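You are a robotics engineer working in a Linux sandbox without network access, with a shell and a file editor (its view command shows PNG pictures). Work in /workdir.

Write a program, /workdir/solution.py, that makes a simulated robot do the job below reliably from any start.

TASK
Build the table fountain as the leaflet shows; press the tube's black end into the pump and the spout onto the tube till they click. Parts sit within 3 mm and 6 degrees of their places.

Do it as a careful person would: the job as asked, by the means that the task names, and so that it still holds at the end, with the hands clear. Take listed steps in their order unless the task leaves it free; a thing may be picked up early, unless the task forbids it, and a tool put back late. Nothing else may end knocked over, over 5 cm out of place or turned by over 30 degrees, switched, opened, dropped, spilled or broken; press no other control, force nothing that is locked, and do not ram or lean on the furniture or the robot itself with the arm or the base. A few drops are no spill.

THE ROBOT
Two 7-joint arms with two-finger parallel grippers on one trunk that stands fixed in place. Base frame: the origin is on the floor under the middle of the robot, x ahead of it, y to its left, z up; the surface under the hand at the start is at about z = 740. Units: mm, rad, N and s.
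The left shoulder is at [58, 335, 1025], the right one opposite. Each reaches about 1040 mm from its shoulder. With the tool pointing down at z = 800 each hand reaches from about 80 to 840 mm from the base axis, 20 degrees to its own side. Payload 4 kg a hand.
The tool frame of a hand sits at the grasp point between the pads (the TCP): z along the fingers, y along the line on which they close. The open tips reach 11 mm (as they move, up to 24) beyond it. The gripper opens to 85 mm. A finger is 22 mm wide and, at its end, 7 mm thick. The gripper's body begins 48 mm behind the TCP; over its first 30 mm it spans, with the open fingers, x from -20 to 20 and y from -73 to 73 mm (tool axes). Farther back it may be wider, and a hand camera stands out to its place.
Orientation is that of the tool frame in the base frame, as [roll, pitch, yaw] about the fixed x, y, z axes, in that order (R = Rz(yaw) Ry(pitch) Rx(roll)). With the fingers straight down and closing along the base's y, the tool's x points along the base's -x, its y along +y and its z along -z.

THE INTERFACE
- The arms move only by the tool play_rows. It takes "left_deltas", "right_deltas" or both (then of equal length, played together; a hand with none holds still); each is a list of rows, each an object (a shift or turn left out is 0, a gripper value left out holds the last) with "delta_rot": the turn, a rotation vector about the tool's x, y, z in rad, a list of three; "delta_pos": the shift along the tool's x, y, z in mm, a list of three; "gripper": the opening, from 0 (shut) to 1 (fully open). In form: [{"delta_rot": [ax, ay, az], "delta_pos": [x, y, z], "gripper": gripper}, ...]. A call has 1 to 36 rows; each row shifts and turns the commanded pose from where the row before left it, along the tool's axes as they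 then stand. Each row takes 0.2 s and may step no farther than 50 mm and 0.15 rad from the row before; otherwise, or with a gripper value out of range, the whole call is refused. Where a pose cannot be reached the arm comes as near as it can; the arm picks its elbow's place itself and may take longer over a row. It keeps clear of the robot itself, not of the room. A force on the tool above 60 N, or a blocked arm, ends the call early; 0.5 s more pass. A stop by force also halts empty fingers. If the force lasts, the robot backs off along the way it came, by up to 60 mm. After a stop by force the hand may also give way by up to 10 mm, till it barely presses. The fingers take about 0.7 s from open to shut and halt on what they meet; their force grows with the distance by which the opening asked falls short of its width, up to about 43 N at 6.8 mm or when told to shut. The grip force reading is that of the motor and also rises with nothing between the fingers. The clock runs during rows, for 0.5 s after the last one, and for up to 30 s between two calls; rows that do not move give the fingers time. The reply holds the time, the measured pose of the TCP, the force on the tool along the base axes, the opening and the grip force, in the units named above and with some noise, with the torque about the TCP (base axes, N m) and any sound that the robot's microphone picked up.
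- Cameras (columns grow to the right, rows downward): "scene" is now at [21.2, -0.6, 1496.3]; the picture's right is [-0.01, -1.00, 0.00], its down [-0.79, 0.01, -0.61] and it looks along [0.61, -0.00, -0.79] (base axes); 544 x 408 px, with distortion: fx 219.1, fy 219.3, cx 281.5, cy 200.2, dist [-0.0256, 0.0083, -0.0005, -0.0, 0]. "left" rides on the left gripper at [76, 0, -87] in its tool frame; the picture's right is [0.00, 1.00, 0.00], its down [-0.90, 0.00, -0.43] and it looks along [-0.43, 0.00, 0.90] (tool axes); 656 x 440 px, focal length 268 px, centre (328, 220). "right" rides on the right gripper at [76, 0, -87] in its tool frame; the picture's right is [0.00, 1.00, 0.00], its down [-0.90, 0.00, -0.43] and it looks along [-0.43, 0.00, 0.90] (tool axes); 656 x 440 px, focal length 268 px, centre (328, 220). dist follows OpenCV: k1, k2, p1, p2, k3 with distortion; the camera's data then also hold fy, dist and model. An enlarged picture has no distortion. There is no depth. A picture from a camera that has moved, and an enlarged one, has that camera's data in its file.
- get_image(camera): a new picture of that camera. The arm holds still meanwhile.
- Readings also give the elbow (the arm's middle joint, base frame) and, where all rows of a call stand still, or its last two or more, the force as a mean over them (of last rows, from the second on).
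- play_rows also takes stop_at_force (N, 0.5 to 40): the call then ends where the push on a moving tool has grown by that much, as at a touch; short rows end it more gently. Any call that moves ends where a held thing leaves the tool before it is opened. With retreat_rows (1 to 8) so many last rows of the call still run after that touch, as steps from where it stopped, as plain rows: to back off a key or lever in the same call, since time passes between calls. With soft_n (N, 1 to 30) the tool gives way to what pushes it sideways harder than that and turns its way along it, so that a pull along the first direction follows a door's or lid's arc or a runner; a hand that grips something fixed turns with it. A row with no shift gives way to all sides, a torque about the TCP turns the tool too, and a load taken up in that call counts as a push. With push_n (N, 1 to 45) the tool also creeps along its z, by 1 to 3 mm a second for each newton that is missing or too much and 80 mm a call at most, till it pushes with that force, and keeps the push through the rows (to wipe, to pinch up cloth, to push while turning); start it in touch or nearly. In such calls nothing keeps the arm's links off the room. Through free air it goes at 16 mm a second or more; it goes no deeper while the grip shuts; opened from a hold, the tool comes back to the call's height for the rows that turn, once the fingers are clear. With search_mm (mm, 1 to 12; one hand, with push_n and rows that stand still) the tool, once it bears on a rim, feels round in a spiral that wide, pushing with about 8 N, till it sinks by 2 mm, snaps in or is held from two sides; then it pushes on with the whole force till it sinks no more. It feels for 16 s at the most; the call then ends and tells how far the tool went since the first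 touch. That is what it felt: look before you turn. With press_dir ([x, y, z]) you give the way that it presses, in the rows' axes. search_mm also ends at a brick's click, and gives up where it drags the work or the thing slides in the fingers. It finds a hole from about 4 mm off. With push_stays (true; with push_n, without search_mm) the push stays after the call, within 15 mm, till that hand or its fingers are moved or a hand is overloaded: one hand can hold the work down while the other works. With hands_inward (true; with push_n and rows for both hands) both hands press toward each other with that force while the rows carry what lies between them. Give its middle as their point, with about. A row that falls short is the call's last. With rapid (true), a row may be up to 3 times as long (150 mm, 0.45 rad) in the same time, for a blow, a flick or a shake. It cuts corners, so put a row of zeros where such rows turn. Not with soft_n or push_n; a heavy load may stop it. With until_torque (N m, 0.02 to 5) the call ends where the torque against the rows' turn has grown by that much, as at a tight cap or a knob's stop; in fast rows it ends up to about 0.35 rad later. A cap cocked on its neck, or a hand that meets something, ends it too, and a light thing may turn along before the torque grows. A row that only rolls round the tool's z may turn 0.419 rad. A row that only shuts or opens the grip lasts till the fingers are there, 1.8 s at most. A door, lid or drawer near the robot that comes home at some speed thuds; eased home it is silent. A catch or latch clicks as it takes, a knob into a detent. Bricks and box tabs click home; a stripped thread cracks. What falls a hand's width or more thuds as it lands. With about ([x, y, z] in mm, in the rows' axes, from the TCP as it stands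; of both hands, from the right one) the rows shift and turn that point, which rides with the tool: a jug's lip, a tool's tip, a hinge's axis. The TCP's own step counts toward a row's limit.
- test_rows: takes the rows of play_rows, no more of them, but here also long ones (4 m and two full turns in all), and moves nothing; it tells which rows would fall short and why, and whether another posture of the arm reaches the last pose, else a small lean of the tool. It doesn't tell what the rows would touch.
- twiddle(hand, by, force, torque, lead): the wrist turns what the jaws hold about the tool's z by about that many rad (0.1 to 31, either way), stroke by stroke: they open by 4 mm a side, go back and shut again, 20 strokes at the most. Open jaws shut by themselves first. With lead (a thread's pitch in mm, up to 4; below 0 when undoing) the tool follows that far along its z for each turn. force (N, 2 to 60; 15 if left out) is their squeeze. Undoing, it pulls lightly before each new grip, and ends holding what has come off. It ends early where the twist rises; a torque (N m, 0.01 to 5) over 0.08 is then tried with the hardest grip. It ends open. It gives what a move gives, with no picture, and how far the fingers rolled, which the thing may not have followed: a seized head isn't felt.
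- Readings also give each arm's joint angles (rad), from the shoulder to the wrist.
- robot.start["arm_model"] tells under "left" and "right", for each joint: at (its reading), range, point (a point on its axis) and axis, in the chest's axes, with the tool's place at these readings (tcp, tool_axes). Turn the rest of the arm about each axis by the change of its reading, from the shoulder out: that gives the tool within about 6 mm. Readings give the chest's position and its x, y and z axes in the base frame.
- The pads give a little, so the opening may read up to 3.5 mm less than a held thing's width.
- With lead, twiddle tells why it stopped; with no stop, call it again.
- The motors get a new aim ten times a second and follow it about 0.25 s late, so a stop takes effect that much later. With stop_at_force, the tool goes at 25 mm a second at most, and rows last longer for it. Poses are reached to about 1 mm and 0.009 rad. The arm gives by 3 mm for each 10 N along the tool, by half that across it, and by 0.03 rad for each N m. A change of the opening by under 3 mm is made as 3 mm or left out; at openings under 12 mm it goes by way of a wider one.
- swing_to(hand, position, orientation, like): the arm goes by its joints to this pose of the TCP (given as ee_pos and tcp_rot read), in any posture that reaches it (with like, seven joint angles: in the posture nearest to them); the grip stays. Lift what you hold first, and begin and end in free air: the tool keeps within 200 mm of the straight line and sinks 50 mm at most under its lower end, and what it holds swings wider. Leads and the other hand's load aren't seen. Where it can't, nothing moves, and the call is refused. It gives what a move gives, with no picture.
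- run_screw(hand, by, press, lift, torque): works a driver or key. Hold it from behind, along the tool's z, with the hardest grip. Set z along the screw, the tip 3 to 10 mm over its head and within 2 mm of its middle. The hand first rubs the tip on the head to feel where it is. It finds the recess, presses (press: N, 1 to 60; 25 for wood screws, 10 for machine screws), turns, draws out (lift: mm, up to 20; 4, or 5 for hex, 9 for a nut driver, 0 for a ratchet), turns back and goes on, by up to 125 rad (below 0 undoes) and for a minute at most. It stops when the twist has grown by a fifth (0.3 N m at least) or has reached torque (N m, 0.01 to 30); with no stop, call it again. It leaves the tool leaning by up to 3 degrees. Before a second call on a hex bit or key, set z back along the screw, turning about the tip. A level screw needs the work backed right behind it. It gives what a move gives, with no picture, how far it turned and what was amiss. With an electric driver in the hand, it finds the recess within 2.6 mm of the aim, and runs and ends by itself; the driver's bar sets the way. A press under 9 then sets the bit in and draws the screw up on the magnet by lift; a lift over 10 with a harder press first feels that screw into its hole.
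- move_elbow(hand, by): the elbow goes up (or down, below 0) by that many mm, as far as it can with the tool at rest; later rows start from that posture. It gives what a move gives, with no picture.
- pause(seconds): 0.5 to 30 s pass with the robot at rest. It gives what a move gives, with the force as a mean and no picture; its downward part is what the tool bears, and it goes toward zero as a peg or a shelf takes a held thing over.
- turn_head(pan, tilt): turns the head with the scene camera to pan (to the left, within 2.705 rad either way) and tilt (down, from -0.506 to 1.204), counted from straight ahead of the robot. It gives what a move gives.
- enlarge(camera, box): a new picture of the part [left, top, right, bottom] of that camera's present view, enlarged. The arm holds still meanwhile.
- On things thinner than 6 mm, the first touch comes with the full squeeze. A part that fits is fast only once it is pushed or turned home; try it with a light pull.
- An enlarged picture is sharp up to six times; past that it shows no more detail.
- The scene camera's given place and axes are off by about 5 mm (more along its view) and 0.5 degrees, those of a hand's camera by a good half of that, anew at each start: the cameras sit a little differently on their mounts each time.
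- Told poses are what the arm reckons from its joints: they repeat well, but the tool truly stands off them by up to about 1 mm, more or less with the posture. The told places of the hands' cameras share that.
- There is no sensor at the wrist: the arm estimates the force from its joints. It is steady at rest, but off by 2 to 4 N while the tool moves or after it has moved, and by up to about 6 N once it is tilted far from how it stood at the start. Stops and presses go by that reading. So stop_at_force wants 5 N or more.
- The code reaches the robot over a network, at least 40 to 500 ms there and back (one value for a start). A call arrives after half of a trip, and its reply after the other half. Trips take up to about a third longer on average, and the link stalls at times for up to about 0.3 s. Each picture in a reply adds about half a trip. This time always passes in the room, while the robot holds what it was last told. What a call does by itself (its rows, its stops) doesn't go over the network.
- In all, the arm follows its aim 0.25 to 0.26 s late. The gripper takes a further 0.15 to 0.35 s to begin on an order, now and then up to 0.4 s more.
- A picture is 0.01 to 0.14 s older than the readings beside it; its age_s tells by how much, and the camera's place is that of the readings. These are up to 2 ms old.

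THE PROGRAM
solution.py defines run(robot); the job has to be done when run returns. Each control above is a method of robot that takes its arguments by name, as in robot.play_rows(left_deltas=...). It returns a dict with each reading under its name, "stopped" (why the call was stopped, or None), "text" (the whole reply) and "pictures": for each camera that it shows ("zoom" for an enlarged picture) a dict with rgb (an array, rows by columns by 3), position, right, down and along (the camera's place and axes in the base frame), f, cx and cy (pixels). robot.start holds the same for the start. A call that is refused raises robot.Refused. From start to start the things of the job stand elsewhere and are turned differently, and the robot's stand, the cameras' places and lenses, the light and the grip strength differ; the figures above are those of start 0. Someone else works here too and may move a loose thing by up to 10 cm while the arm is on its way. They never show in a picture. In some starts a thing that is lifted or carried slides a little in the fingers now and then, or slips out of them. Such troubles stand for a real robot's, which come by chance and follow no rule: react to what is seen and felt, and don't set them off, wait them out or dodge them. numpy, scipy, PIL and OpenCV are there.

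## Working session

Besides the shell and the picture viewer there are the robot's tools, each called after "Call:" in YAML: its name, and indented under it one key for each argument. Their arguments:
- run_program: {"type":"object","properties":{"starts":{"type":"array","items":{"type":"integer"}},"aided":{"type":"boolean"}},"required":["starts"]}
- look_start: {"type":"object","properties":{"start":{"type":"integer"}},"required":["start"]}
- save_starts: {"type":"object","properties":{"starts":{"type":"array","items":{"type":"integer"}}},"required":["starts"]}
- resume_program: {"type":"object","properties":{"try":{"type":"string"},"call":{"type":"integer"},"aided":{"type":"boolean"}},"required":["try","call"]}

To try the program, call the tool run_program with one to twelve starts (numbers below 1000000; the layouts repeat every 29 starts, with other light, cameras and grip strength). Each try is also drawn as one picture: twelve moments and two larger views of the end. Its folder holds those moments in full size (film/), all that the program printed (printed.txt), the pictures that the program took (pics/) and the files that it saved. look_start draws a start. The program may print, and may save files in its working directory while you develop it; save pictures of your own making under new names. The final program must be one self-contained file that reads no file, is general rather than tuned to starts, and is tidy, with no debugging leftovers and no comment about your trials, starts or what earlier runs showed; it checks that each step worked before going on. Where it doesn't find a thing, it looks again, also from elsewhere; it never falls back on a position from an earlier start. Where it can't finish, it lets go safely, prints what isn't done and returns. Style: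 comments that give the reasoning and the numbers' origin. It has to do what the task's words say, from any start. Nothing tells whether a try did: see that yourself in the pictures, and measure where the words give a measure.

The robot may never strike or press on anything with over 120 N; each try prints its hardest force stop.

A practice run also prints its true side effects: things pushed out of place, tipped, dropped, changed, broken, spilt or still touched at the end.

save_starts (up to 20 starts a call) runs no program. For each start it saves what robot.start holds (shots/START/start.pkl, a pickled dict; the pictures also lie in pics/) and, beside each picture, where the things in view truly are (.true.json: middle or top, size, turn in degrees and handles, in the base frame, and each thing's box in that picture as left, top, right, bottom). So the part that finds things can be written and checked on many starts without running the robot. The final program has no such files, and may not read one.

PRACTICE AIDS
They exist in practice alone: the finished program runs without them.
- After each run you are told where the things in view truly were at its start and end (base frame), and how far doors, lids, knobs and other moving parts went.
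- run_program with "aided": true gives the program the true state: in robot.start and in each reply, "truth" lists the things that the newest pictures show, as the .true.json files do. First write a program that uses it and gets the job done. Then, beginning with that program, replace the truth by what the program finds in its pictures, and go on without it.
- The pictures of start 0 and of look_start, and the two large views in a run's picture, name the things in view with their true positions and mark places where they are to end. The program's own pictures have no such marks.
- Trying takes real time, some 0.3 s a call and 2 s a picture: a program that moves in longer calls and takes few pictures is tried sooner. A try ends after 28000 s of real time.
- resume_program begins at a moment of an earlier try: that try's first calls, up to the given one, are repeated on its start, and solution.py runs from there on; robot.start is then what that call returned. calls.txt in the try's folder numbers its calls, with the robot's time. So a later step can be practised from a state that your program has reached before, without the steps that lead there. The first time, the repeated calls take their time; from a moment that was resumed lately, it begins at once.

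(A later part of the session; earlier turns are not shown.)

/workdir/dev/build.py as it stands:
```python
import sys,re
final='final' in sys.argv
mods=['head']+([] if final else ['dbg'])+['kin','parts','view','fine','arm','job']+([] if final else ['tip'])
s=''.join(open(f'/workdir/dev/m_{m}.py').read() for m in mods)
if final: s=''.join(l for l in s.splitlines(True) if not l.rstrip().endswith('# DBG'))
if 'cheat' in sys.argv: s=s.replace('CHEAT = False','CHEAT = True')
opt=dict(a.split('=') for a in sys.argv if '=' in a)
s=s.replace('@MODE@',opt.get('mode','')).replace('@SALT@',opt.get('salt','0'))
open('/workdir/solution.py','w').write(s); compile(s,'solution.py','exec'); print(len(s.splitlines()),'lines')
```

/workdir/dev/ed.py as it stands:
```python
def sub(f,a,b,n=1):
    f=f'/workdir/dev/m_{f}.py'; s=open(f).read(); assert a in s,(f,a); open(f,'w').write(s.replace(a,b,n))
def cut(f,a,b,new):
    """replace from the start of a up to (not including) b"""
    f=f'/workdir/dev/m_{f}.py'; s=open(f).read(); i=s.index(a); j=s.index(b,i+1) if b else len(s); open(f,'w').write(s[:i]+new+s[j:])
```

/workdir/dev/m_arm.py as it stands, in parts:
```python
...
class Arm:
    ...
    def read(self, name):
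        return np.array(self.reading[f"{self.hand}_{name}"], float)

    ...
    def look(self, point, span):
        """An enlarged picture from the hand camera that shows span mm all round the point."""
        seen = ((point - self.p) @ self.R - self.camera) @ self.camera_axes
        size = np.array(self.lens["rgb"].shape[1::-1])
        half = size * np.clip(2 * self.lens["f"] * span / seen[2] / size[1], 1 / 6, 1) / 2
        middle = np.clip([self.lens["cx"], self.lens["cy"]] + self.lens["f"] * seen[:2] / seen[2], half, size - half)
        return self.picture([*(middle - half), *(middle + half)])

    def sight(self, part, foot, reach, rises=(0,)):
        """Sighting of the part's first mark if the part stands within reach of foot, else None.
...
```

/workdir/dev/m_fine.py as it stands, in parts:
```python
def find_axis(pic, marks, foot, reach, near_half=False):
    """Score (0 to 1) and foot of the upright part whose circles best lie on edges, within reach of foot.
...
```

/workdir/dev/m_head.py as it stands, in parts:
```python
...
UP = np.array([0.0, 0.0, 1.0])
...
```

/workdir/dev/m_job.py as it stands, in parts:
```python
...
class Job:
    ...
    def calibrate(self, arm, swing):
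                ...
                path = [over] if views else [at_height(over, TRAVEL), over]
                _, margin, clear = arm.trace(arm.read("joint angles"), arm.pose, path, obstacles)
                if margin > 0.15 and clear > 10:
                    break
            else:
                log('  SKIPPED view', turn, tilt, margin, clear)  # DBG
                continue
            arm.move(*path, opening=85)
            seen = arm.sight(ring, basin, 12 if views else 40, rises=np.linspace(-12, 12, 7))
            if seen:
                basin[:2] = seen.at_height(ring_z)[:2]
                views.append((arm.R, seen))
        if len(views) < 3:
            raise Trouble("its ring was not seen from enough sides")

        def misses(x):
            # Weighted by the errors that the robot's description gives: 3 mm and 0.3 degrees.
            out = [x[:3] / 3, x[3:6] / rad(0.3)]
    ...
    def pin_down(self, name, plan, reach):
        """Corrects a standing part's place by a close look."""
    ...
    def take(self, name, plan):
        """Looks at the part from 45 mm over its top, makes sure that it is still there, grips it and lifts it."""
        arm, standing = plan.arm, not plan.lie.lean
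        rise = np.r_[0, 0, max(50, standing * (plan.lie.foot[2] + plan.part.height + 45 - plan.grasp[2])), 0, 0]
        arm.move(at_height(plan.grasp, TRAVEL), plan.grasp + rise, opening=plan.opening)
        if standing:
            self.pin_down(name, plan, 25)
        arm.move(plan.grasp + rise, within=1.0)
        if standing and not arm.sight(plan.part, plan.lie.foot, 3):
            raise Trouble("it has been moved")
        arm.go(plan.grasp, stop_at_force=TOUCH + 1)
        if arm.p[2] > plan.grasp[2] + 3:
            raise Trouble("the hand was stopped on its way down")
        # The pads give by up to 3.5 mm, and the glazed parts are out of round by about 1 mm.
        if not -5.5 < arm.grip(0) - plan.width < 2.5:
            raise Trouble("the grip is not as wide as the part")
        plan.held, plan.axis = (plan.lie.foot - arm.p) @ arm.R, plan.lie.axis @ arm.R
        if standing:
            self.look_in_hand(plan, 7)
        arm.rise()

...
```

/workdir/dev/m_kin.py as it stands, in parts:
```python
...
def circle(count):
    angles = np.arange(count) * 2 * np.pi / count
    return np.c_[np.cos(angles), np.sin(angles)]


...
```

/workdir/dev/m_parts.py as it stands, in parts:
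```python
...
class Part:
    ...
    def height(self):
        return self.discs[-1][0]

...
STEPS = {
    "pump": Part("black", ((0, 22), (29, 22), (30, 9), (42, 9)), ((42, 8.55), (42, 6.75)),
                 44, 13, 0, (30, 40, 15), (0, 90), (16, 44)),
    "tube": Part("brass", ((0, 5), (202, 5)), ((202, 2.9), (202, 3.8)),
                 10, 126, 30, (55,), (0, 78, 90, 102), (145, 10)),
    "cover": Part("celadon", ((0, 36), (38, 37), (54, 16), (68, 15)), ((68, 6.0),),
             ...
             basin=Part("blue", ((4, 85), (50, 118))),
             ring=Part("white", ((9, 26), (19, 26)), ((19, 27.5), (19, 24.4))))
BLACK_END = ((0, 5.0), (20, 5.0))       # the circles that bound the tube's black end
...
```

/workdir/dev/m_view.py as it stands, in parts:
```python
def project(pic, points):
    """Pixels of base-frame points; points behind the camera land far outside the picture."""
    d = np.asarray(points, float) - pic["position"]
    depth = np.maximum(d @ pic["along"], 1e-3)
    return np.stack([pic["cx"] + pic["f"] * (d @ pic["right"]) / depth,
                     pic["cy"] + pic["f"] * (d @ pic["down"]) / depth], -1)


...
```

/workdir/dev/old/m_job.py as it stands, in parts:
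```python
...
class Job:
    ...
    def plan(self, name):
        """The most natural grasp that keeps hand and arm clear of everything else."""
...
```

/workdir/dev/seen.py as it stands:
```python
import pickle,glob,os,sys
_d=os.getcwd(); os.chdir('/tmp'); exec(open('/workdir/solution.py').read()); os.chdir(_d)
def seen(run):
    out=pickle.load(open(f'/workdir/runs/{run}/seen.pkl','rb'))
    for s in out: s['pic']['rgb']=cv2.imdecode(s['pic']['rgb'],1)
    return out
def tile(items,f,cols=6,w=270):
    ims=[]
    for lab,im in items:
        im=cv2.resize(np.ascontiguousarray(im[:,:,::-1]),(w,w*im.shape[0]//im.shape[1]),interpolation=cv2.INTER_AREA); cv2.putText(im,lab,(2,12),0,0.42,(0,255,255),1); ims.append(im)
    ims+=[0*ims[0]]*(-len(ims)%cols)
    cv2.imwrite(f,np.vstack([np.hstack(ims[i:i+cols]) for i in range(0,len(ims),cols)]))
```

```bash
cd /workdir; python3 - <<'E'
exec(open('/workdir/dev/ed.py').read())
sub('parts','((19, 27.5), (19, 24.4))))','((19, 27.5), (19, 24.4), (9, 22.7))))')
sub('job',"""            seen = arm.sight(ring, basin, 12 if views else 40, rises=np.linspace(-12, 12, 7))
""","""            # A camera is off most along its view, which makes the ring seem higher or lower. Its three
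            # circles are evenly spaced, so all are needed: two would also fit 20 mm from the true height.
            seen = arm.sight(ring, basin, 12 if views else 40, rises=np.linspace(-16, 16, 9))
""")
E
python3 dev/build.py
```

```text
1411 lines
```

Call:
run_program:
  starts: [27,1007,21,22]
  aided: true

```text
start 27: the program ran to its end; ended at 463 s after 281 calls; force stops 0; side effects: none; picture: runs/024_start27/film.png
truly, at the start (base frame, mm): cordless fountain pump middle [345.0, 143.0, 761.0], turned 116.0 degrees; pump cover middle [617.0, 180.0, 774.0], turned -115.0 degrees; large fountain dish middle [572.0, -311.0, 753.0], turned -75.0 degrees; white glazed bead middle [579.0, 355.0, 752.0], turned -83.0 degrees; middle fountain dish middle [731.0, -222.0, 753.0], turned -94.0 degrees; brown glazed bead middle [427.0, 123.0, 752.0], turned -139.0 degrees; small fountain dish middle [734.0, 158.0, 753.0], turned -104.0 degrees; blue glazed bead middle [491.0, 201.0, 752.0], turned 119.0 degrees; brass riser tube middle [721.0, 280.0, 847.0], turned 104.0 degrees; bud spout middle [456.0, 60.0, 758.0], turned 99.0 degrees; tube block middle [721.0, 280.0, 757.0], turned -76.0 degrees; fountain basin middle [630.0, -30.0, 765.0], turned -90.0 degrees
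truly, at the end (base frame, mm): cordless fountain pump middle [631.0, -30.0, 770.0], turned 96.0 degrees; pump cover middle [631.0, -30.0, 783.0], turned -133.0 degrees; large fountain dish middle [631.0, -30.0, 830.0], turned -99.0 degrees; white glazed bead middle [630.0, -31.0, 855.0], turned -140.0 degrees; middle fountain dish middle [632.0, -31.0, 880.0], turned -75.0 degrees; brown glazed bead middle [631.0, -30.0, 905.0], turned -82.0 degrees; small fountain dish middle [631.0, -31.0, 930.0], turned -122.0 degrees; blue glazed bead middle [631.0, -31.0, 955.0], turned 82.0 degrees; brass riser tube middle [631.0, -30.0, 880.0], turned 76.0 degrees; bud spout middle [631.0, -30.0, 988.0], turned 98.0 degrees; middle mould piece middle [570.0, -508.0, 779.0], turned 80.0 degrees; keyed mould end middle [530.0, -602.0, 779.0], turned -80.0 degrees; socketed mould end middle [650.0, -595.0, 779.0], turned -102.0 degrees; slip funnel middle [525.0, -725.0, 769.0], turned -90.0 degrees
The fountain is built.

start 1007: the program ran to its end; ended at 509 s after 303 calls; force stops 0; side effects: none; picture: runs/024_start1007/film.png
truly, at the start (base frame, mm): cordless fountain pump middle [556.0, 123.0, 761.0], turned -108.0 degrees; pump cover middle [901.0, 213.0, 774.0], turned 20.0 degrees; large fountain dish middle [525.0, -351.0, 753.0], turned -92.0 degrees; white glazed bead middle [493.0, 230.0, 752.0], turned -26.0 degrees; middle fountain dish middle [725.0, -299.0, 753.0], turned -105.0 degrees; brown glazed bead middle [746.0, 142.0, 752.0], turned 68.0 degrees; small fountain dish middle [701.0, 307.0, 753.0], turned 1.0 degrees; blue glazed bead middle [496.0, 164.0, 752.0], turned -93.0 degrees; brass riser tube middle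 [668.0, 137.0, 847.0], turned 86.0 degrees; bud spout middle [399.0, -39.0, 758.0], turned 82.0 degrees
truly, at the end (base frame, mm): cordless fountain pump middle [680.0, -80.0, 770.0], turned -120.0 degrees; pump cover middle [681.0, -80.0, 783.0], turned -10.0 degrees; large fountain dish middle [681.0, -82.0, 830.0], turned -134.0 degrees; white glazed bead middle [681.0, -81.0, 855.0], turned 24.0 degrees; middle fountain dish middle [681.0, -80.0, 880.0], turned -89.0 degrees; brown glazed bead middle [680.0, -81.0, 905.0], turned 87.0 degrees; small fountain dish middle [681.0, -80.0, 930.0], turned -30.0 degrees; blue glazed bead middle [680.0, -81.0, 955.0], turned -105.0 degrees; brass riser tube middle [681.0, -80.0, 880.0], turned 70.0 degrees; bud spout middle [681.0, -80.0, 988.0], turned 96.0 degrees; middle mould piece middle [620.0, -558.0, 779.0], turned 80.0 degrees; keyed mould end middle [581.0, -651.0, 779.0], turned -80.0 degrees
truly, parts that move: door lever turns from 0 (shut) to 40 (open) degrees: -0 at the start, -0 to -0 on the way, -0 at the end
tube: it has been moved
The fountain is built.

start 21: the program ran to its end; ended at 513 s after 309 calls; force stops 0; side effects: none; picture: runs/024_start21/film.png
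truly, at the start (base frame, mm): cordless fountain pump middle [556.0, 122.0, 761.0], turned -108.0 degrees; pump cover middle [901.0, 212.0, 774.0], turned 20.0 degrees; large fountain dish middle [525.0, -352.0, 753.0], turned -92.0 degrees; white glazed bead middle [493.0, 230.0, 752.0], turned -26.0 degrees; middle fountain dish middle [725.0, -299.0, 753.0], turned -105.0 degrees; brown glazed bead middle [746.0, 141.0, 752.0], turned 68.0 degrees; small fountain dish middle [701.0, 306.0, 753.0], turned 1.0 degrees; blue glazed bead middle [496.0, 164.0, 752.0], turned -93.0 degrees; brass riser tube middle [668.0, 137.0, 847.0], turned 86.0 degrees; bud spout middle [399.0, -39.0, 758.0], turned 82.0 degrees; fountain basin middle [680.0, -80.0, 765.0], turned -90.0 degrees; middle mould piece middle [620.0, -558.0, 779.0], turned 80.0 degrees; tube block middle [668.0, 137.0, 757.0], turned -94.0 degrees
truly, at the end (base frame, mm): cordless fountain pump middle [680.0, -81.0, 770.0], turned -119.0 degrees; pump cover middle [680.0, -80.0, 783.0], turned -6.0 degrees; large fountain dish middle [680.0, -80.0, 830.0], turned -128.0 degrees; white glazed bead middle [681.0, -81.0, 855.0], turned 24.0 degrees; middle fountain dish middle [680.0, -81.0, 880.0], turned -87.0 degrees; brown glazed bead middle [680.0, -81.0, 905.0], turned 86.0 degrees; small fountain dish middle [681.0, -81.0, 930.0], turned -30.0 degrees; blue glazed bead middle [681.0, -81.0, 955.0], turned -106.0 degrees; brass riser tube middle [680.0, -81.0, 880.0], turned 70.0 degrees; bud spout middle [680.0, -81.0, 988.0], turned 96.0 degrees; middle mould piece middle [620.0, -558.0, 779.0], turned 80.0 degrees; keyed mould end middle [580.0, -652.0, 779.0], turned -80.0 degrees
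truly, parts that move: door lever turns from 0 (shut) to 40 (open) degrees: -0 at the start, -0 to -0 on the way, -0 at the end
tube: it has been moved
The fountain is built.

start 22: the program ran to its end; ended at 732 s after 448 calls; force stops 0; side effects: none; picture: runs/024_start22/film.png
truly, at the start (base frame, mm): cordless fountain pump middle [515.0, -97.0, 761.0], turned -128.0 degrees; pump cover middle [550.0, 315.0, 774.0], turned 138.0 degrees; large fountain dish middle [565.0, -260.0, 753.0], turned -179.0 degrees; white glazed bead middle [644.0, 445.0, 752.0], turned 146.0 degrees; middle fountain dish middle [746.0, -263.0, 753.0], turned -122.0 degrees; brown glazed bead middle [736.0, 288.0, 752.0], turned 85.0 degrees; small fountain dish middle [779.0, 211.0, 753.0], turned -86.0 degrees; blue glazed bead middle [619.0, 200.0, 752.0], turned -112.0 degrees; brass riser tube middle [669.0, 282.0, 847.0], turned 93.0 degrees; bud spout middle [514.0, 89.0, 758.0], turned -122.0 degrees
truly, at the end (base frame, mm): pump cover middle [681.0, 19.0, 783.0], turned 142.0 degrees; large fountain dish middle [681.0, 21.0, 830.0], turned 152.0 degrees; white glazed bead middle [681.0, 20.0, 855.0], turned 110.0 degrees; middle fountain dish middle [681.0, 19.0, 880.0], turned -98.0 degrees; small fountain dish middle [681.0, 20.0, 930.0], turned -102.0 degrees; blue glazed bead middle [681.0, 20.0, 955.0], turned -135.0 degrees; brass riser tube middle [680.0, 20.0, 880.0], turned 77.0 degrees; bud spout middle [680.0, 20.0, 988.0], turned -125.0 degrees; keyed mould end middle [580.0, -551.0, 779.0], turned -80.0 degrees; middle mould piece middle [620.0, -458.0, 779.0], turned 80.0 degrees; slip funnel middle [575.0, -675.0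, 769.0], turned -90.0 degrees; socketed mould end middle [700.0, -545.0, 779.0], turned -102.0 degrees
truly, parts that move: door lever turns from 0 (shut) to 40 (open) degrees: -0 at the start, -0 to -0 on the way, -0 at the end
tube: it has been moved
tube: it has been moved
tube: it has been moved
tube: it has been moved
tube: it has been moved
The fountain is built.
```

```bash
cd /workdir; grep -h "mount" runs/024_start27/log.txt; for s in 21 22; do echo == $s; awk '/^== tube/{p=1} /^== cover/{p=0} p' runs/024_start$s/log.txt | grep -E "^==|find tube|sight|TROUBLE|plan|PLAN|inspect|lie" | cut -c1-200 | head -60; done
```

```text
  mount [-6.2   2.9   8.72] [-0.04 -0.05  0.21] ring [630.28 -29.92] TRUE [630.0, -30.0] z [740.0, 790.0] tilt 0 worst 2.9080349018854363
  mount [ 1.48  0.56 -1.5 ] [-0.26 -0.07  0.03] ring [630.02 -29.69] TRUE [630.0, -30.0] z [740.0, 790.0] tilt 0 worst 1.2906608538639646
== 21
== tube 0
  find tube 0.78 [676. 140.] TRUE [668.0, 137.0] z [746.0, 948.0] tilt 0
  plan left az -18 tilt 55 end [675. -77. 928.] [-34.  55.] slack 20 clear 30 cost 2.2
  sight#16 tube score 0.94 share 0.99 [692.78 146.04 948.  ] dz 22.1 TRUE [668.0, 137.0] z [746.0, 948.0] tilt 0
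  sight#17 tube score 0.07 share 0.51 [695.22 147.15 948.  ] dz -7.7 TRUE [668.0, 137.0] z [746.0, 948.0] tilt 0
TROUBLE it has been moved TRUE [668.0, 137.0] z [746.0, 948.0] tilt 0
== tube 1
  find tube 0.69 [669.6 140.8] TRUE [668.0, 137.0] z [746.0, 948.0] tilt 0
  lie costs [ 813.  815.  825.  827.  836.  838.  845.  851.  898.  946. 1023. 1153. 1995.] 3 share 0.23 lean 169 az 250 off -84.8 mid [669.6  169.45 755.41]
  inspected [801.69 164.47 740.  ] TRUE [668.0, 137.0] z [746.0, 948.0] tilt 0
  lie costs [1786. 1791. 1798. 1804. 1811. 1898. 1908. 1918. 1925. 1966. 2176. 2583. 3229.] 3 share 0.35 lean 143 az -68 off -6.8 mid [682.83 207.09 816.4 ]
  inspected [680.79 295.9  740.  ] TRUE [668.0, 137.0] z [746.0, 948.0] tilt 0
  plan right az 38 tilt 55 end [675. -83. 928.] [22. 55.] slack 20 clear 30 cost 2.6
  sight#18 tube score 0.87 share 0.46 [667.86 136.64 948.  ] dz 4.7 TRUE [668.0, 137.0] z [746.0, 948.0] tilt 0
  sight#19 tube score 0.80 share 0.40 [667.78 136.74 948.  ] dz 3.3 TRUE [668.0, 137.0] z [746.0, 948.0] tilt 0
  sight#20 tube score 0.89 share 0.83 [668.67 135.72 948.  ] dz 1.3 TRUE [668.0, 136.0] z [746.0, 948.0] tilt 0
  sight#21 pump score 0.95 share 0.99 [680.31 -80.77 791.  ] dz -0.3 TRUE [681.0, -80.0] z [749.0, 791.0] tilt 0
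  sight#22 pump score 0.95 share 0.99 [681.13 -80.75 791.  ] dz 0.3 TRUE [681.0, -80.0] z [749.0, 791.0] tilt 0
  sight#23 tube score 0.88 share 0.79 [ 546.46  -54.14 1018.75] dz -0.2 TRUE [547.0, -53.0] z [815.0, 1017.0] tilt 0
    TEXT ["stopped in row 4 (right hand): the force on the tool changed by as much as was asked; the commanded pose now lies on the row's line, as far along as t"]
== 22
== tube 0
  find tube 0.82 [680.   284.67] TRUE [669.0, 282.0] z [746.0, 948.0] tilt 0
  plan left az -5 tilt 55 end [675.  22. 928.] [-27.  55.] slack 20 clear 30 cost 2.1
  sight#16 tube score 0.92 share 0.78 [688.84 286.85 948.  ] dz 22.9 TRUE [669.0, 282.0] z [746.0, 948.0] tilt 0
  sight#17 tube score 0.32 share 0.61 [691.19 288.45 948.  ] dz 11.8 TRUE [669.0, 282.0] z [746.0, 948.0] tilt 0
TROUBLE it has been moved TRUE [669.0, 282.0] z [746.0, 948.0] tilt 0
== tube 1
  find tube 0.81 [680.8 285.6] TRUE [669.0, 282.0] z [746.0, 948.0] tilt 0
  lie costs [2513. 2513. 2526. 2532. 2537. 2537. 2595. 2597. 2606. 2609. 2620. 2650. 3265.] 3 share 0.41 lean 164 az 37 off -156.1 mid [762.68 239.64 682.53]
  inspected [759.23 205.   740.  ] TRUE [669.0, 282.0] z [746.0, 948.0] tilt 0
  lie costs [2891. 2944. 2951. 2957. 2984. 2991. 3041. 3082. 3143. 3169. 3222. 3380. 3779.] 3 share 0.33 lean -16 az -162 off -78.4 mid [698.5  275.96 760.21]
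  inspected [809.41 339.49 740.  ] TRUE [669.0, 282.0] z [746.0, 948.0] tilt 0
  lie costs [ 862.  863.  870.  874.  874.  875.  882.  905.  941.  952.  961.  971. 1095.] 3 share 0.39 lean 167 az 319 off -110.3 mid [ 584.27 -688.4   729.12]
  inspected [ 585.82 -697.06  740.  ] TRUE [669.0, 282.0] z [746.0, 948.0] tilt 0
  plan left az -34 tilt 55 end [677.  24. 928.] [-52.  55.] slack 20 clear 30 cost 2.6
  sight#18 tube score 0.91 share 0.76 [692.4  296.01 948.  ] dz 23.6 TRUE [669.0, 282.0] z [746.0, 948.0] tilt 0
  sight#19 tube score 0.04 share 0.49 [691.39 293.58 948.  ] dz -15.9 TRUE [669.0, 282.0] z [746.0, 948.0] tilt 0
TROUBLE it has been moved TRUE [669.0, 282.0] z [746.0, 948.0] tilt 0
== tube 2
  find tube 0.67 [660. 276.] TRUE [669.0, 282.0] z [746.0, 948.0] tilt 0
  lie costs [3159. 3243. 3249. 3252. 3258. 3279. 3305. 3372. 3439. 3497. 3524. 3659. 3833.] 3 share 0.20 lean 1 az -79 off -78.1 mid [662.55 275.92 763.01]
  inspected [759.09 202.36 740.  ] TRUE [669.0, 282.0] z [746.0, 948.0] tilt 0
  lie costs [1332. 1344. 1354. 1356. 1377. 1380. 1454. 1457. 1466. 1467. 1476. 1499. 1550.] 3 share 0.33 lean 169 az 221 off -118.0 mid [670.76 278.51 722.09]
  inspected [809.25 339.44 740.  ] TRUE [669.0, 282.0] z [746.0, 948.0] tilt 0
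  lie costs [ 965. 1031. 1040. 1043. 1076. 1107. 1126. 1127. 1128. 1138. 1151. 1156. 1187.] 3 share 0.28 lean 8 az -89 off -127.5 mid [ 579.9  -693.94  713.15]
  inspected [ 586.13 -694.37  740.  ] TRUE [669.0, 282.0] z [746.0, 948.0] tilt 0
  plan left az -6 tilt 55 end [675.  22. 928.] [-27.  55.] slack 20 clear 30 cost 2.0
  sight#20 tube score 0.92 share 0.86 [677.96 282.05 948.  ] dz 22.5 TRUE [669.0, 282.0] z [746.0, 948.0] tilt 0
  sight#21 tube score 0.10 share 0.51 [677.01 279.43 948.  ] dz 38.3 TRUE [669.0, 282.0] z [746.0, 948.0] tilt 0
TROUBLE it has been moved TRUE [669.0, 282.0] z [746.0, 948.0] tilt 0
== tube 3
  find tube 0.80 [679.2 284.8] TRUE [669.0, 282.0] z [746.0, 948.0] tilt 0
  lie costs [2861. 2940. 2945. 2954. 2973. 2973. 2976. 2986. 3007. 3012. 3021. 3023. 3728.] 3 share 0.35 lean -5 az -60 off -160.9 mid [758.31 233.4  680.21]
  inspected [759.8  201.36 740.  ] TRUE [669.0, 282.0] z [746.0, 948.0] tilt 0
  lie costs [1327. 1339. 1339. 1347. 1352. 1457. 1460. 1472. 1473. 1508. 1624. 1660. 1842.] 3 share 0.36 lean 170 az 220 off -117.7 mid [671.07 279.27 722.61]
  inspected [809.13 339.31 740.  ] TRUE [669.0, 282.0] z [746.0, 948.0] tilt 0
  lie costs [ 950.  987.  994.  998. 1006. 1024. 1027. 1042. 1068. 1166. 1178. 1190. 1291.] 3 share 0.20 lean -0 az -8 off -117.6 mid [ 581.62 -701.13  723.38]
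  inspected [ 585.89 -693.87  740.  ] TRUE [669.0, 282.0] z [746.0, 948.0] tilt 0
  plan left az 25 tilt 55 end [675.  22. 928.] [-27.  55.] slack 20 clear 30 cost 2.6
  sight#22 tube score 0.93 share 0.79 [690.34 278.96 948.  ] dz 23.5 TRUE [669.0, 282.0] z [746.0, 948.0] tilt 0
  sight#23 tube score 0.01 share 0.54 [690.9 276.3 948. ] dz -2.9 TRUE [669.0, 282.0] z [746.0, 948.0] tilt 0
TROUBLE it has been moved TRUE [669.0, 282.0] z [746.0, 948.0] tilt 0
== tube 4
  find tube 0.37 [702. 296.] TRUE [669.0, 282.0] z [746.0, 948.0] tilt 0
  lie costs [2563. 2572. 2575. 2598. 2605. 2620. 2641. 2643. 2646. 2658. 2660. 2666. 2692.] 3 share 0.25 lean -4 az -37 off -175.9 mid [760.37 236.45 665.18]
  inspected [757.1 205.5 740. ] TRUE [669.0, 282.0] z [746.0, 948.0] tilt 0
  lie costs [2449. 2469. 2471. 2481. 2482. 2491. 2523. 2547. 2565. 2670. 2713. 2784. 3387.] 2 share 0.16 lean 101 az 911 off -54.8 mid [683.21 225.92 709.26]
  inspected [809.38 339.51 740.  ] TRUE [669.0, 282.0] z [746.0, 948.0] tilt 0
  lie costs [ 953. 1018. 1027. 1031. 1033. 1039. 1058. 1119. 1147. 1159. 1273. 1324. 1446.] 3 share 0.24 lean -8 az 93 off -126.5 mid [ 581.22 -694.55  714.19]
  inspected [ 586.24 -695.93  740.  ] TRUE [669.0, 282.0] z [746.0, 948.0] tilt 0
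  plan left az -63 tilt 55 end [675.  22. 928.] [-27.  55.] slack 20 clear 30 cost 3.2
  sight#24 tube score 0.90 share 0.81 [710.24 308.06 948.  ] dz 11.9 TRUE [669.0, 282.0] z [746.0, 948.0] tilt 0
  sight#25 tube score 0.05 share 0.56 [709.08 305.7  948.  ] dz -28.0 TRUE [669.0, 282.0] z [746.0, 948.0] tilt 0
TROUBLE it has been moved TRUE [669.0, 282.0] z [746.0, 948.0] tilt 0
== tube 5
  find tube 0.79 [681.14 285.14] TRUE [669.0, 282.0] z [746.0, 948.0] tilt 0
  lie costs [2944. 2945. 2957. 2967. 2968. 2987. 3003. 3059. 3116. 3229. 3383. 3454. 3618.] 3 share 0.20 lean -14 az -145 off -79.1 mid [702.54 271.8  760.04]
  inspected [808.81 339.37 740.  ] TRUE [669.0, 282.0] z [746.0, 948.0] tilt 0
  lie costs [2840. 2908. 2919. 2919. 2923. 2931. 2937. 2950. 2955. 2964. 2975. 2989. 3522.] 3 share 0.35 lean -5 az -62 off -173.0 mid [760.3  234.06 668.03]
  inspected [761.18 201.36 740.  ] TRUE [669.0, 282.0] z [746.0, 948.0] tilt 0
```

```bash
cd /workdir; cat > /tmp/v.py <<'E'
exec(open('/workdir/dev/seen.py').read())
items=[]
for run,ks in (('024_start21',(16,17,18)),('024_start22',(16,18,20,22,24,26))):
    S=seen(run)
    for k in ks:
        s=S[k]; im=s['pic']['rgb'].copy()
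        for p,c in ((s['found'],(255,0,0)),(np.r_[s['true']['centre'][:2],948],(0,255,0))):
            cv2.circle(im,tuple(int(v) for v in project(s['pic'],p)),30,c,1)
        items.append((f'{run} {k}',im))
tile(items,'/tmp/c.png',3,600)
E
python3 /tmp/v.py
```

```text
(no output)
```

View /tmp/c.png

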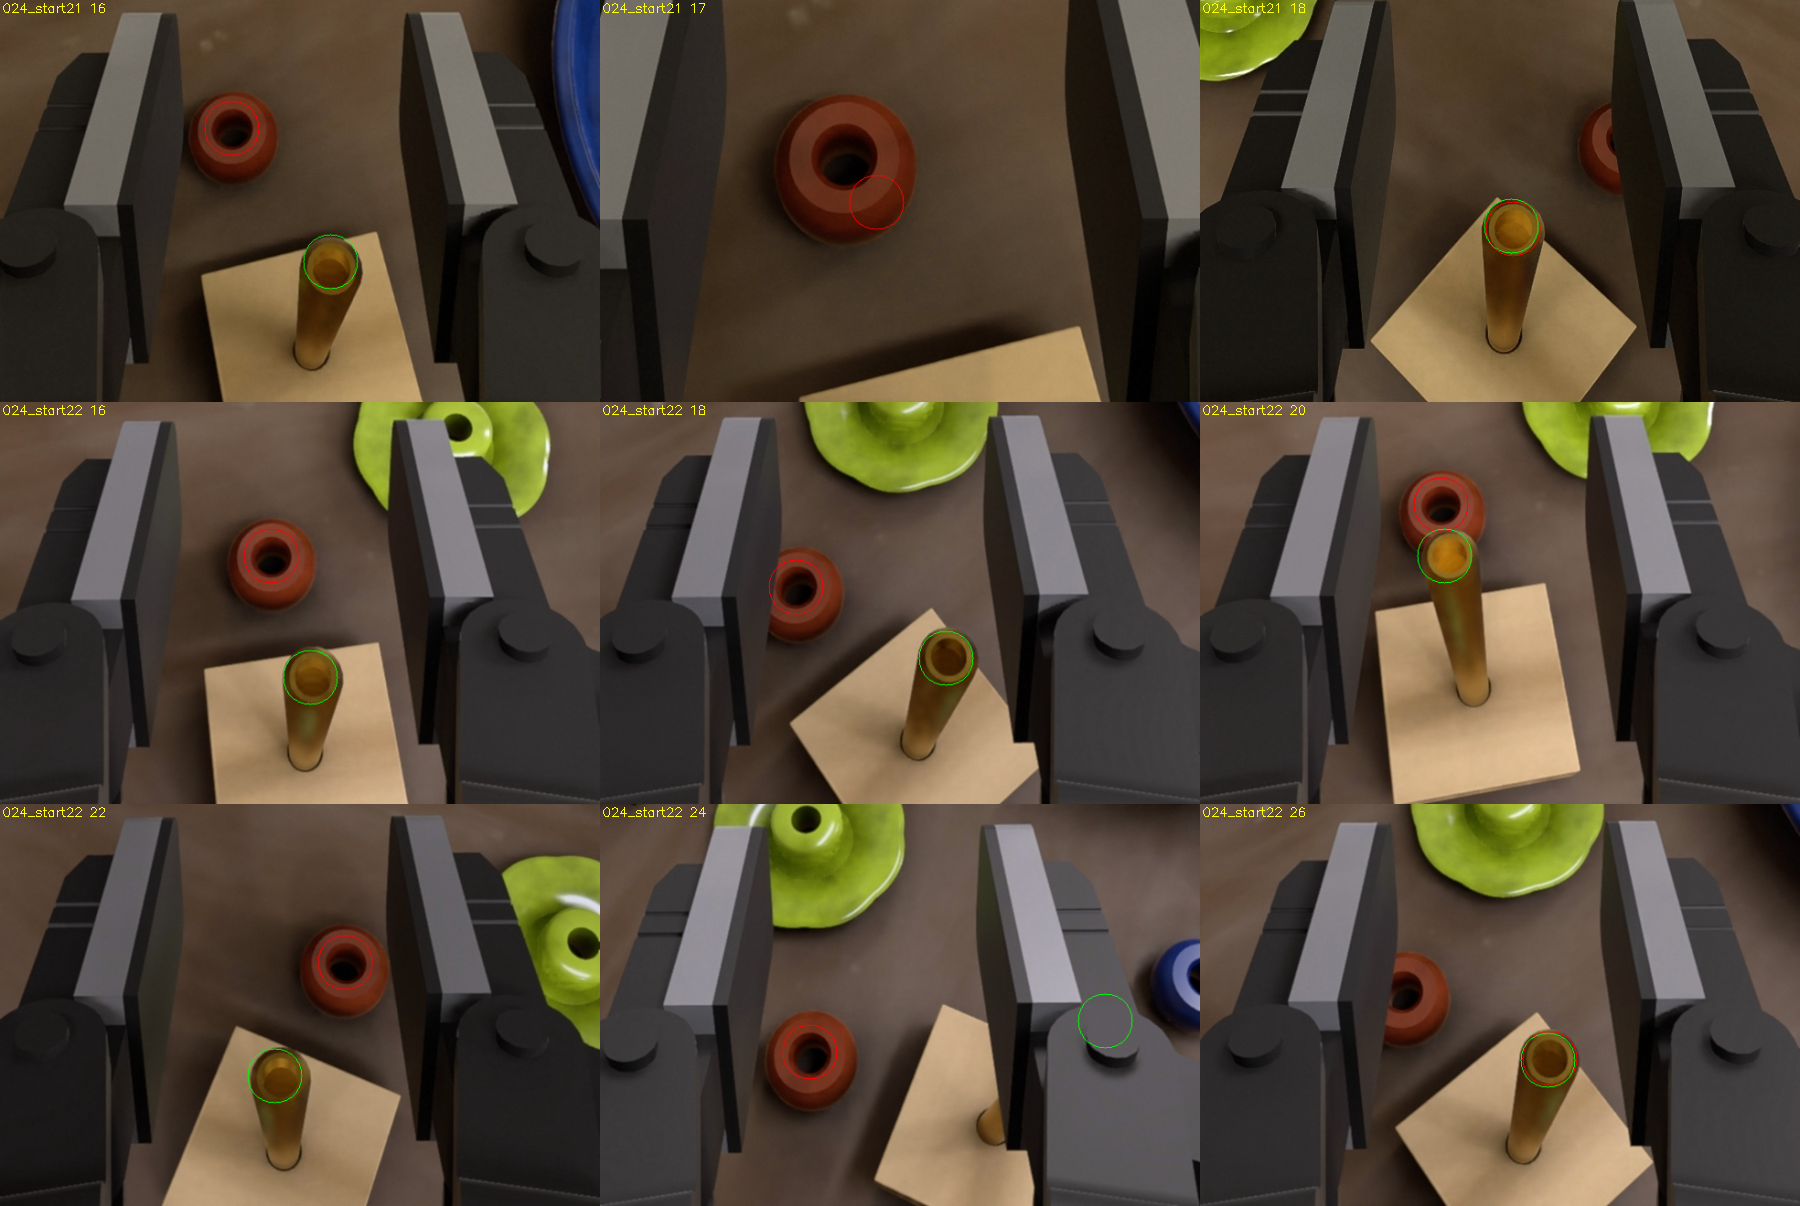

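```bash
cd /workdir; grep -n "def sight" -A16 dev/m_arm.py; grep -n "def pin_down" -A14 dev/m_job.py; grep -n "def find_axis" -A26 dev/m_fine.py
```

```text
119:    def sight(self, part, foot, reach, rises=(0,)):
120-        """Sighting of the part's first mark if the part stands within reach of foot, else None.
121-
122-        By either measure, well over half of a true circle lies on edges, and less than half of a chance one."""
123-        height, radius = part.marks[0]
124-        pic = self.look(foot + height * UP, reach + max(r for _, r in part.marks) + 4)
125-        score, found = max((find_axis(pic, part.marks, foot + rise * UP, reach) for rise in rises), key=lambda r: r[0])
126-        share, centre = fit_circle(pic, found + height * UP, radius)
127-        seen = Sighting(pic["position"], centre)
128-        cheat(part, foot, reach, pic, score, share, seen)  # DBG
129-        return seen if (score + share) / 2 > 0.54 else None
130-
131-    def trace(self, q, start, targets, points=None, opening=85.0):
132-        """Follows a path in the model. Gives the last posture, least joint margin and least clearance."""
133-        margin, clear = np.inf, np.inf
134-        for target in targets:
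135-            for via in between(start, target):
368:    def pin_down(self, name, plan, reach):
369-        """Corrects a standing part's place by a close look."""
370-        foot = plan.lie.foot
371-        seen = plan.arm.sight(plan.part, foot, reach)
372-        if seen is None:
373-            raise Trouble("it does not stand where it seemed to")
374-        top = seen.at_height(foot[2] + plan.part.height)
375-        plan.lie = self.lies[name] = Lie(np.r_[top[:2], foot[2]], ground=plan.lie.ground)
376-        moved = np.linalg.norm(plan.lie.foot - foot) > 10           # more than the scene camera's error
377-        if moved and hand_clearance(self.around(name), plan.grasp, plan.opening) < 2:
378-            raise Trouble("it has been moved")
379-
380-    def take(self, name, plan):
381-        """Looks at the part from 45 mm over its top, makes sure that it is still there, grips it and lifts it."""
382-        arm, standing = plan.arm, not plan.lie.lean
3:def find_axis(pic, marks, foot, reach, near_half=False):
4-    """Score (0 to 1) and foot of the upright part whose circles best lie on edges, within reach of foot.
5-
6-    Only the direction of an edge counts, since gloss and shade can turn its contrast either way."""
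7-    cell = 0.25             # mm; about two pixels of a close-up
8-    count = int((reach + max(r for _, r in marks) + 3) / cell)
9-    ticks = cell * np.arange(-count, count + 1)
10-    grid = np.stack(np.meshgrid(ticks, ticks, [0.0], indexing="ij"), -1)[:, :, 0]
11-    away, angle = np.hypot(grid[..., 0], grid[..., 1]), np.arctan2(grid[..., 1], grid[..., 0])
12-    colours, score = log_colours(pic, 1.0), 0
13-    for height, radius in marks:
14-        flat = cv2.GaussianBlur(sample(colours, project(pic, foot + grid + height * UP)), (0, 0), 0.3 / cell)
15-        gx, gy = np.nan_to_num(np.gradient(flat, axis=(0, 1)))
16-        power = (gx * gx + gy * gy).sum(2)
17-        power += 4 * np.median(power) + 1e-9            # edges no stronger than the grain count little
18-        ring = np.exp(-0.5 * ((away - radius) / (0.15 + 0.01 * radius)) ** 2)
19-        if near_half:       # a convolution mirrors its kernel, so this is the half toward the camera
20-            ring *= grid @ (foot - pic["position"]) > 0
21-        for edges, pattern in ((gx * gx - gy * gy, np.cos(2 * angle)), (2 * gx * gy, np.sin(2 * angle))):
22-            score = score + fftconvolve(edges.sum(2) / power, ring * pattern / ring.sum(), "same") / len(marks)
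23-    score[away > reach] = 0
24-    best = np.unravel_index(score.argmax(), score.shape)
25-    return float(score[best]), foot + grid[best]
26-
27-
28-def fit_circle(pic, centre, radius):
29-    """Fits the edge within 0.9 mm of this level circle. Gives the share of it that was found, and its centre.
```

```bash
cd /workdir; python3 - <<'E'
exec(open('/workdir/dev/ed.py').read())
sub('fine','def find_axis(pic, marks, foot, reach, near_half=False):','def find_axis(pic, marks, foot, reach, near_half=False, decoys=()):')
sub('fine','''    Only the direction of an edge counts, since gloss and shade can turn its contrast either way."""''','''    Only the direction of an edge counts, since gloss and shade can turn its contrast either way.
    Circles that appear within 12 mm of a decoy, the middle of another part's top, are passed over."""''')
sub('fine','''    score[away > reach] = 0
''','''    score[away > reach] = 0
    pixels = project(pic, foot + grid + marks[0][0] * UP)
    for decoy in decoys:
        size = 12 * pic["f"] / np.linalg.norm(decoy - pic["position"])
        score[np.linalg.norm(pixels - project(pic, decoy), axis=2) < size] = 0
''')
sub('arm','def sight(self, part, foot, reach, rises=(0,)):','def sight(self, part, foot, reach, rises=(0,), decoys=()):')
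sub('arm','''        score, found = max((find_axis(pic, part.marks, foot + rise * UP, reach) for rise in rises), key=lambda r: r[0])
''','''        score, found = max((find_axis(pic, part.marks, foot + rise * UP, reach, decoys=decoys) for rise in rises),
                           key=lambda result: result[0])
''')
sub('job','''    def pin_down(self, name, plan, reach):
        """Corrects a standing part's place by a close look."""
        foot = plan.lie.foot
        seen = plan.arm.sight(plan.part, foot, reach)
''','''    def pin_down(self, name, plan):
        """Corrects a standing part's place by a close look, within twice the scene camera's worst error."""
        foot = plan.lie.foot
        # A bore down on the table looks as big as the tube's mouth, which is much nearer.
        decoys = [self.lies[other].foot + STEPS[other].height * UP
                  for other in STEPS if name == "tube" and other != name and other in self.lies]
        seen = plan.arm.sight(plan.part, foot, 25, decoys=decoys)
''')
sub('job','self.pin_down(name, plan, 25)','self.pin_down(name, plan)')
E
grep -n pin_down dev/m_*.py; python3 dev/build.py
python3 - <<'E'
from PIL import Image
import glob
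print(open('/workdir/runs/022_start1007/printed.txt').read())
fs=sorted(glob.glob('/workdir/runs/022_start1007/pics/*_zoom.png'))[12:24]
print([f[-12:] for f in fs])
w,h=450,302
o=Image.new('RGB',(w*4,h*3))
for k,f in enumerate(fs): o.paste(Image.open(f).resize((w,h)),((k%4)*w,(k//4)*h))
o.save('/tmp/c.png')
E
```

```text
dev/m_job.py:368:    def pin_down(self, name, plan):
dev/m_job.py:389:            self.pin_down(name, plan)
1420 lines
pump: it has been moved
tube: it has been moved
The fountain is built.

['045_zoom.png', '046_zoom.png', '049_zoom.png', '051_zoom.png', '057_zoom.png', '058_zoom.png', '062_zoom.png', '064_zoom.png', '066_zoom.png', '070_zoom.png', '074_zoom.png', '077_zoom.png']
```

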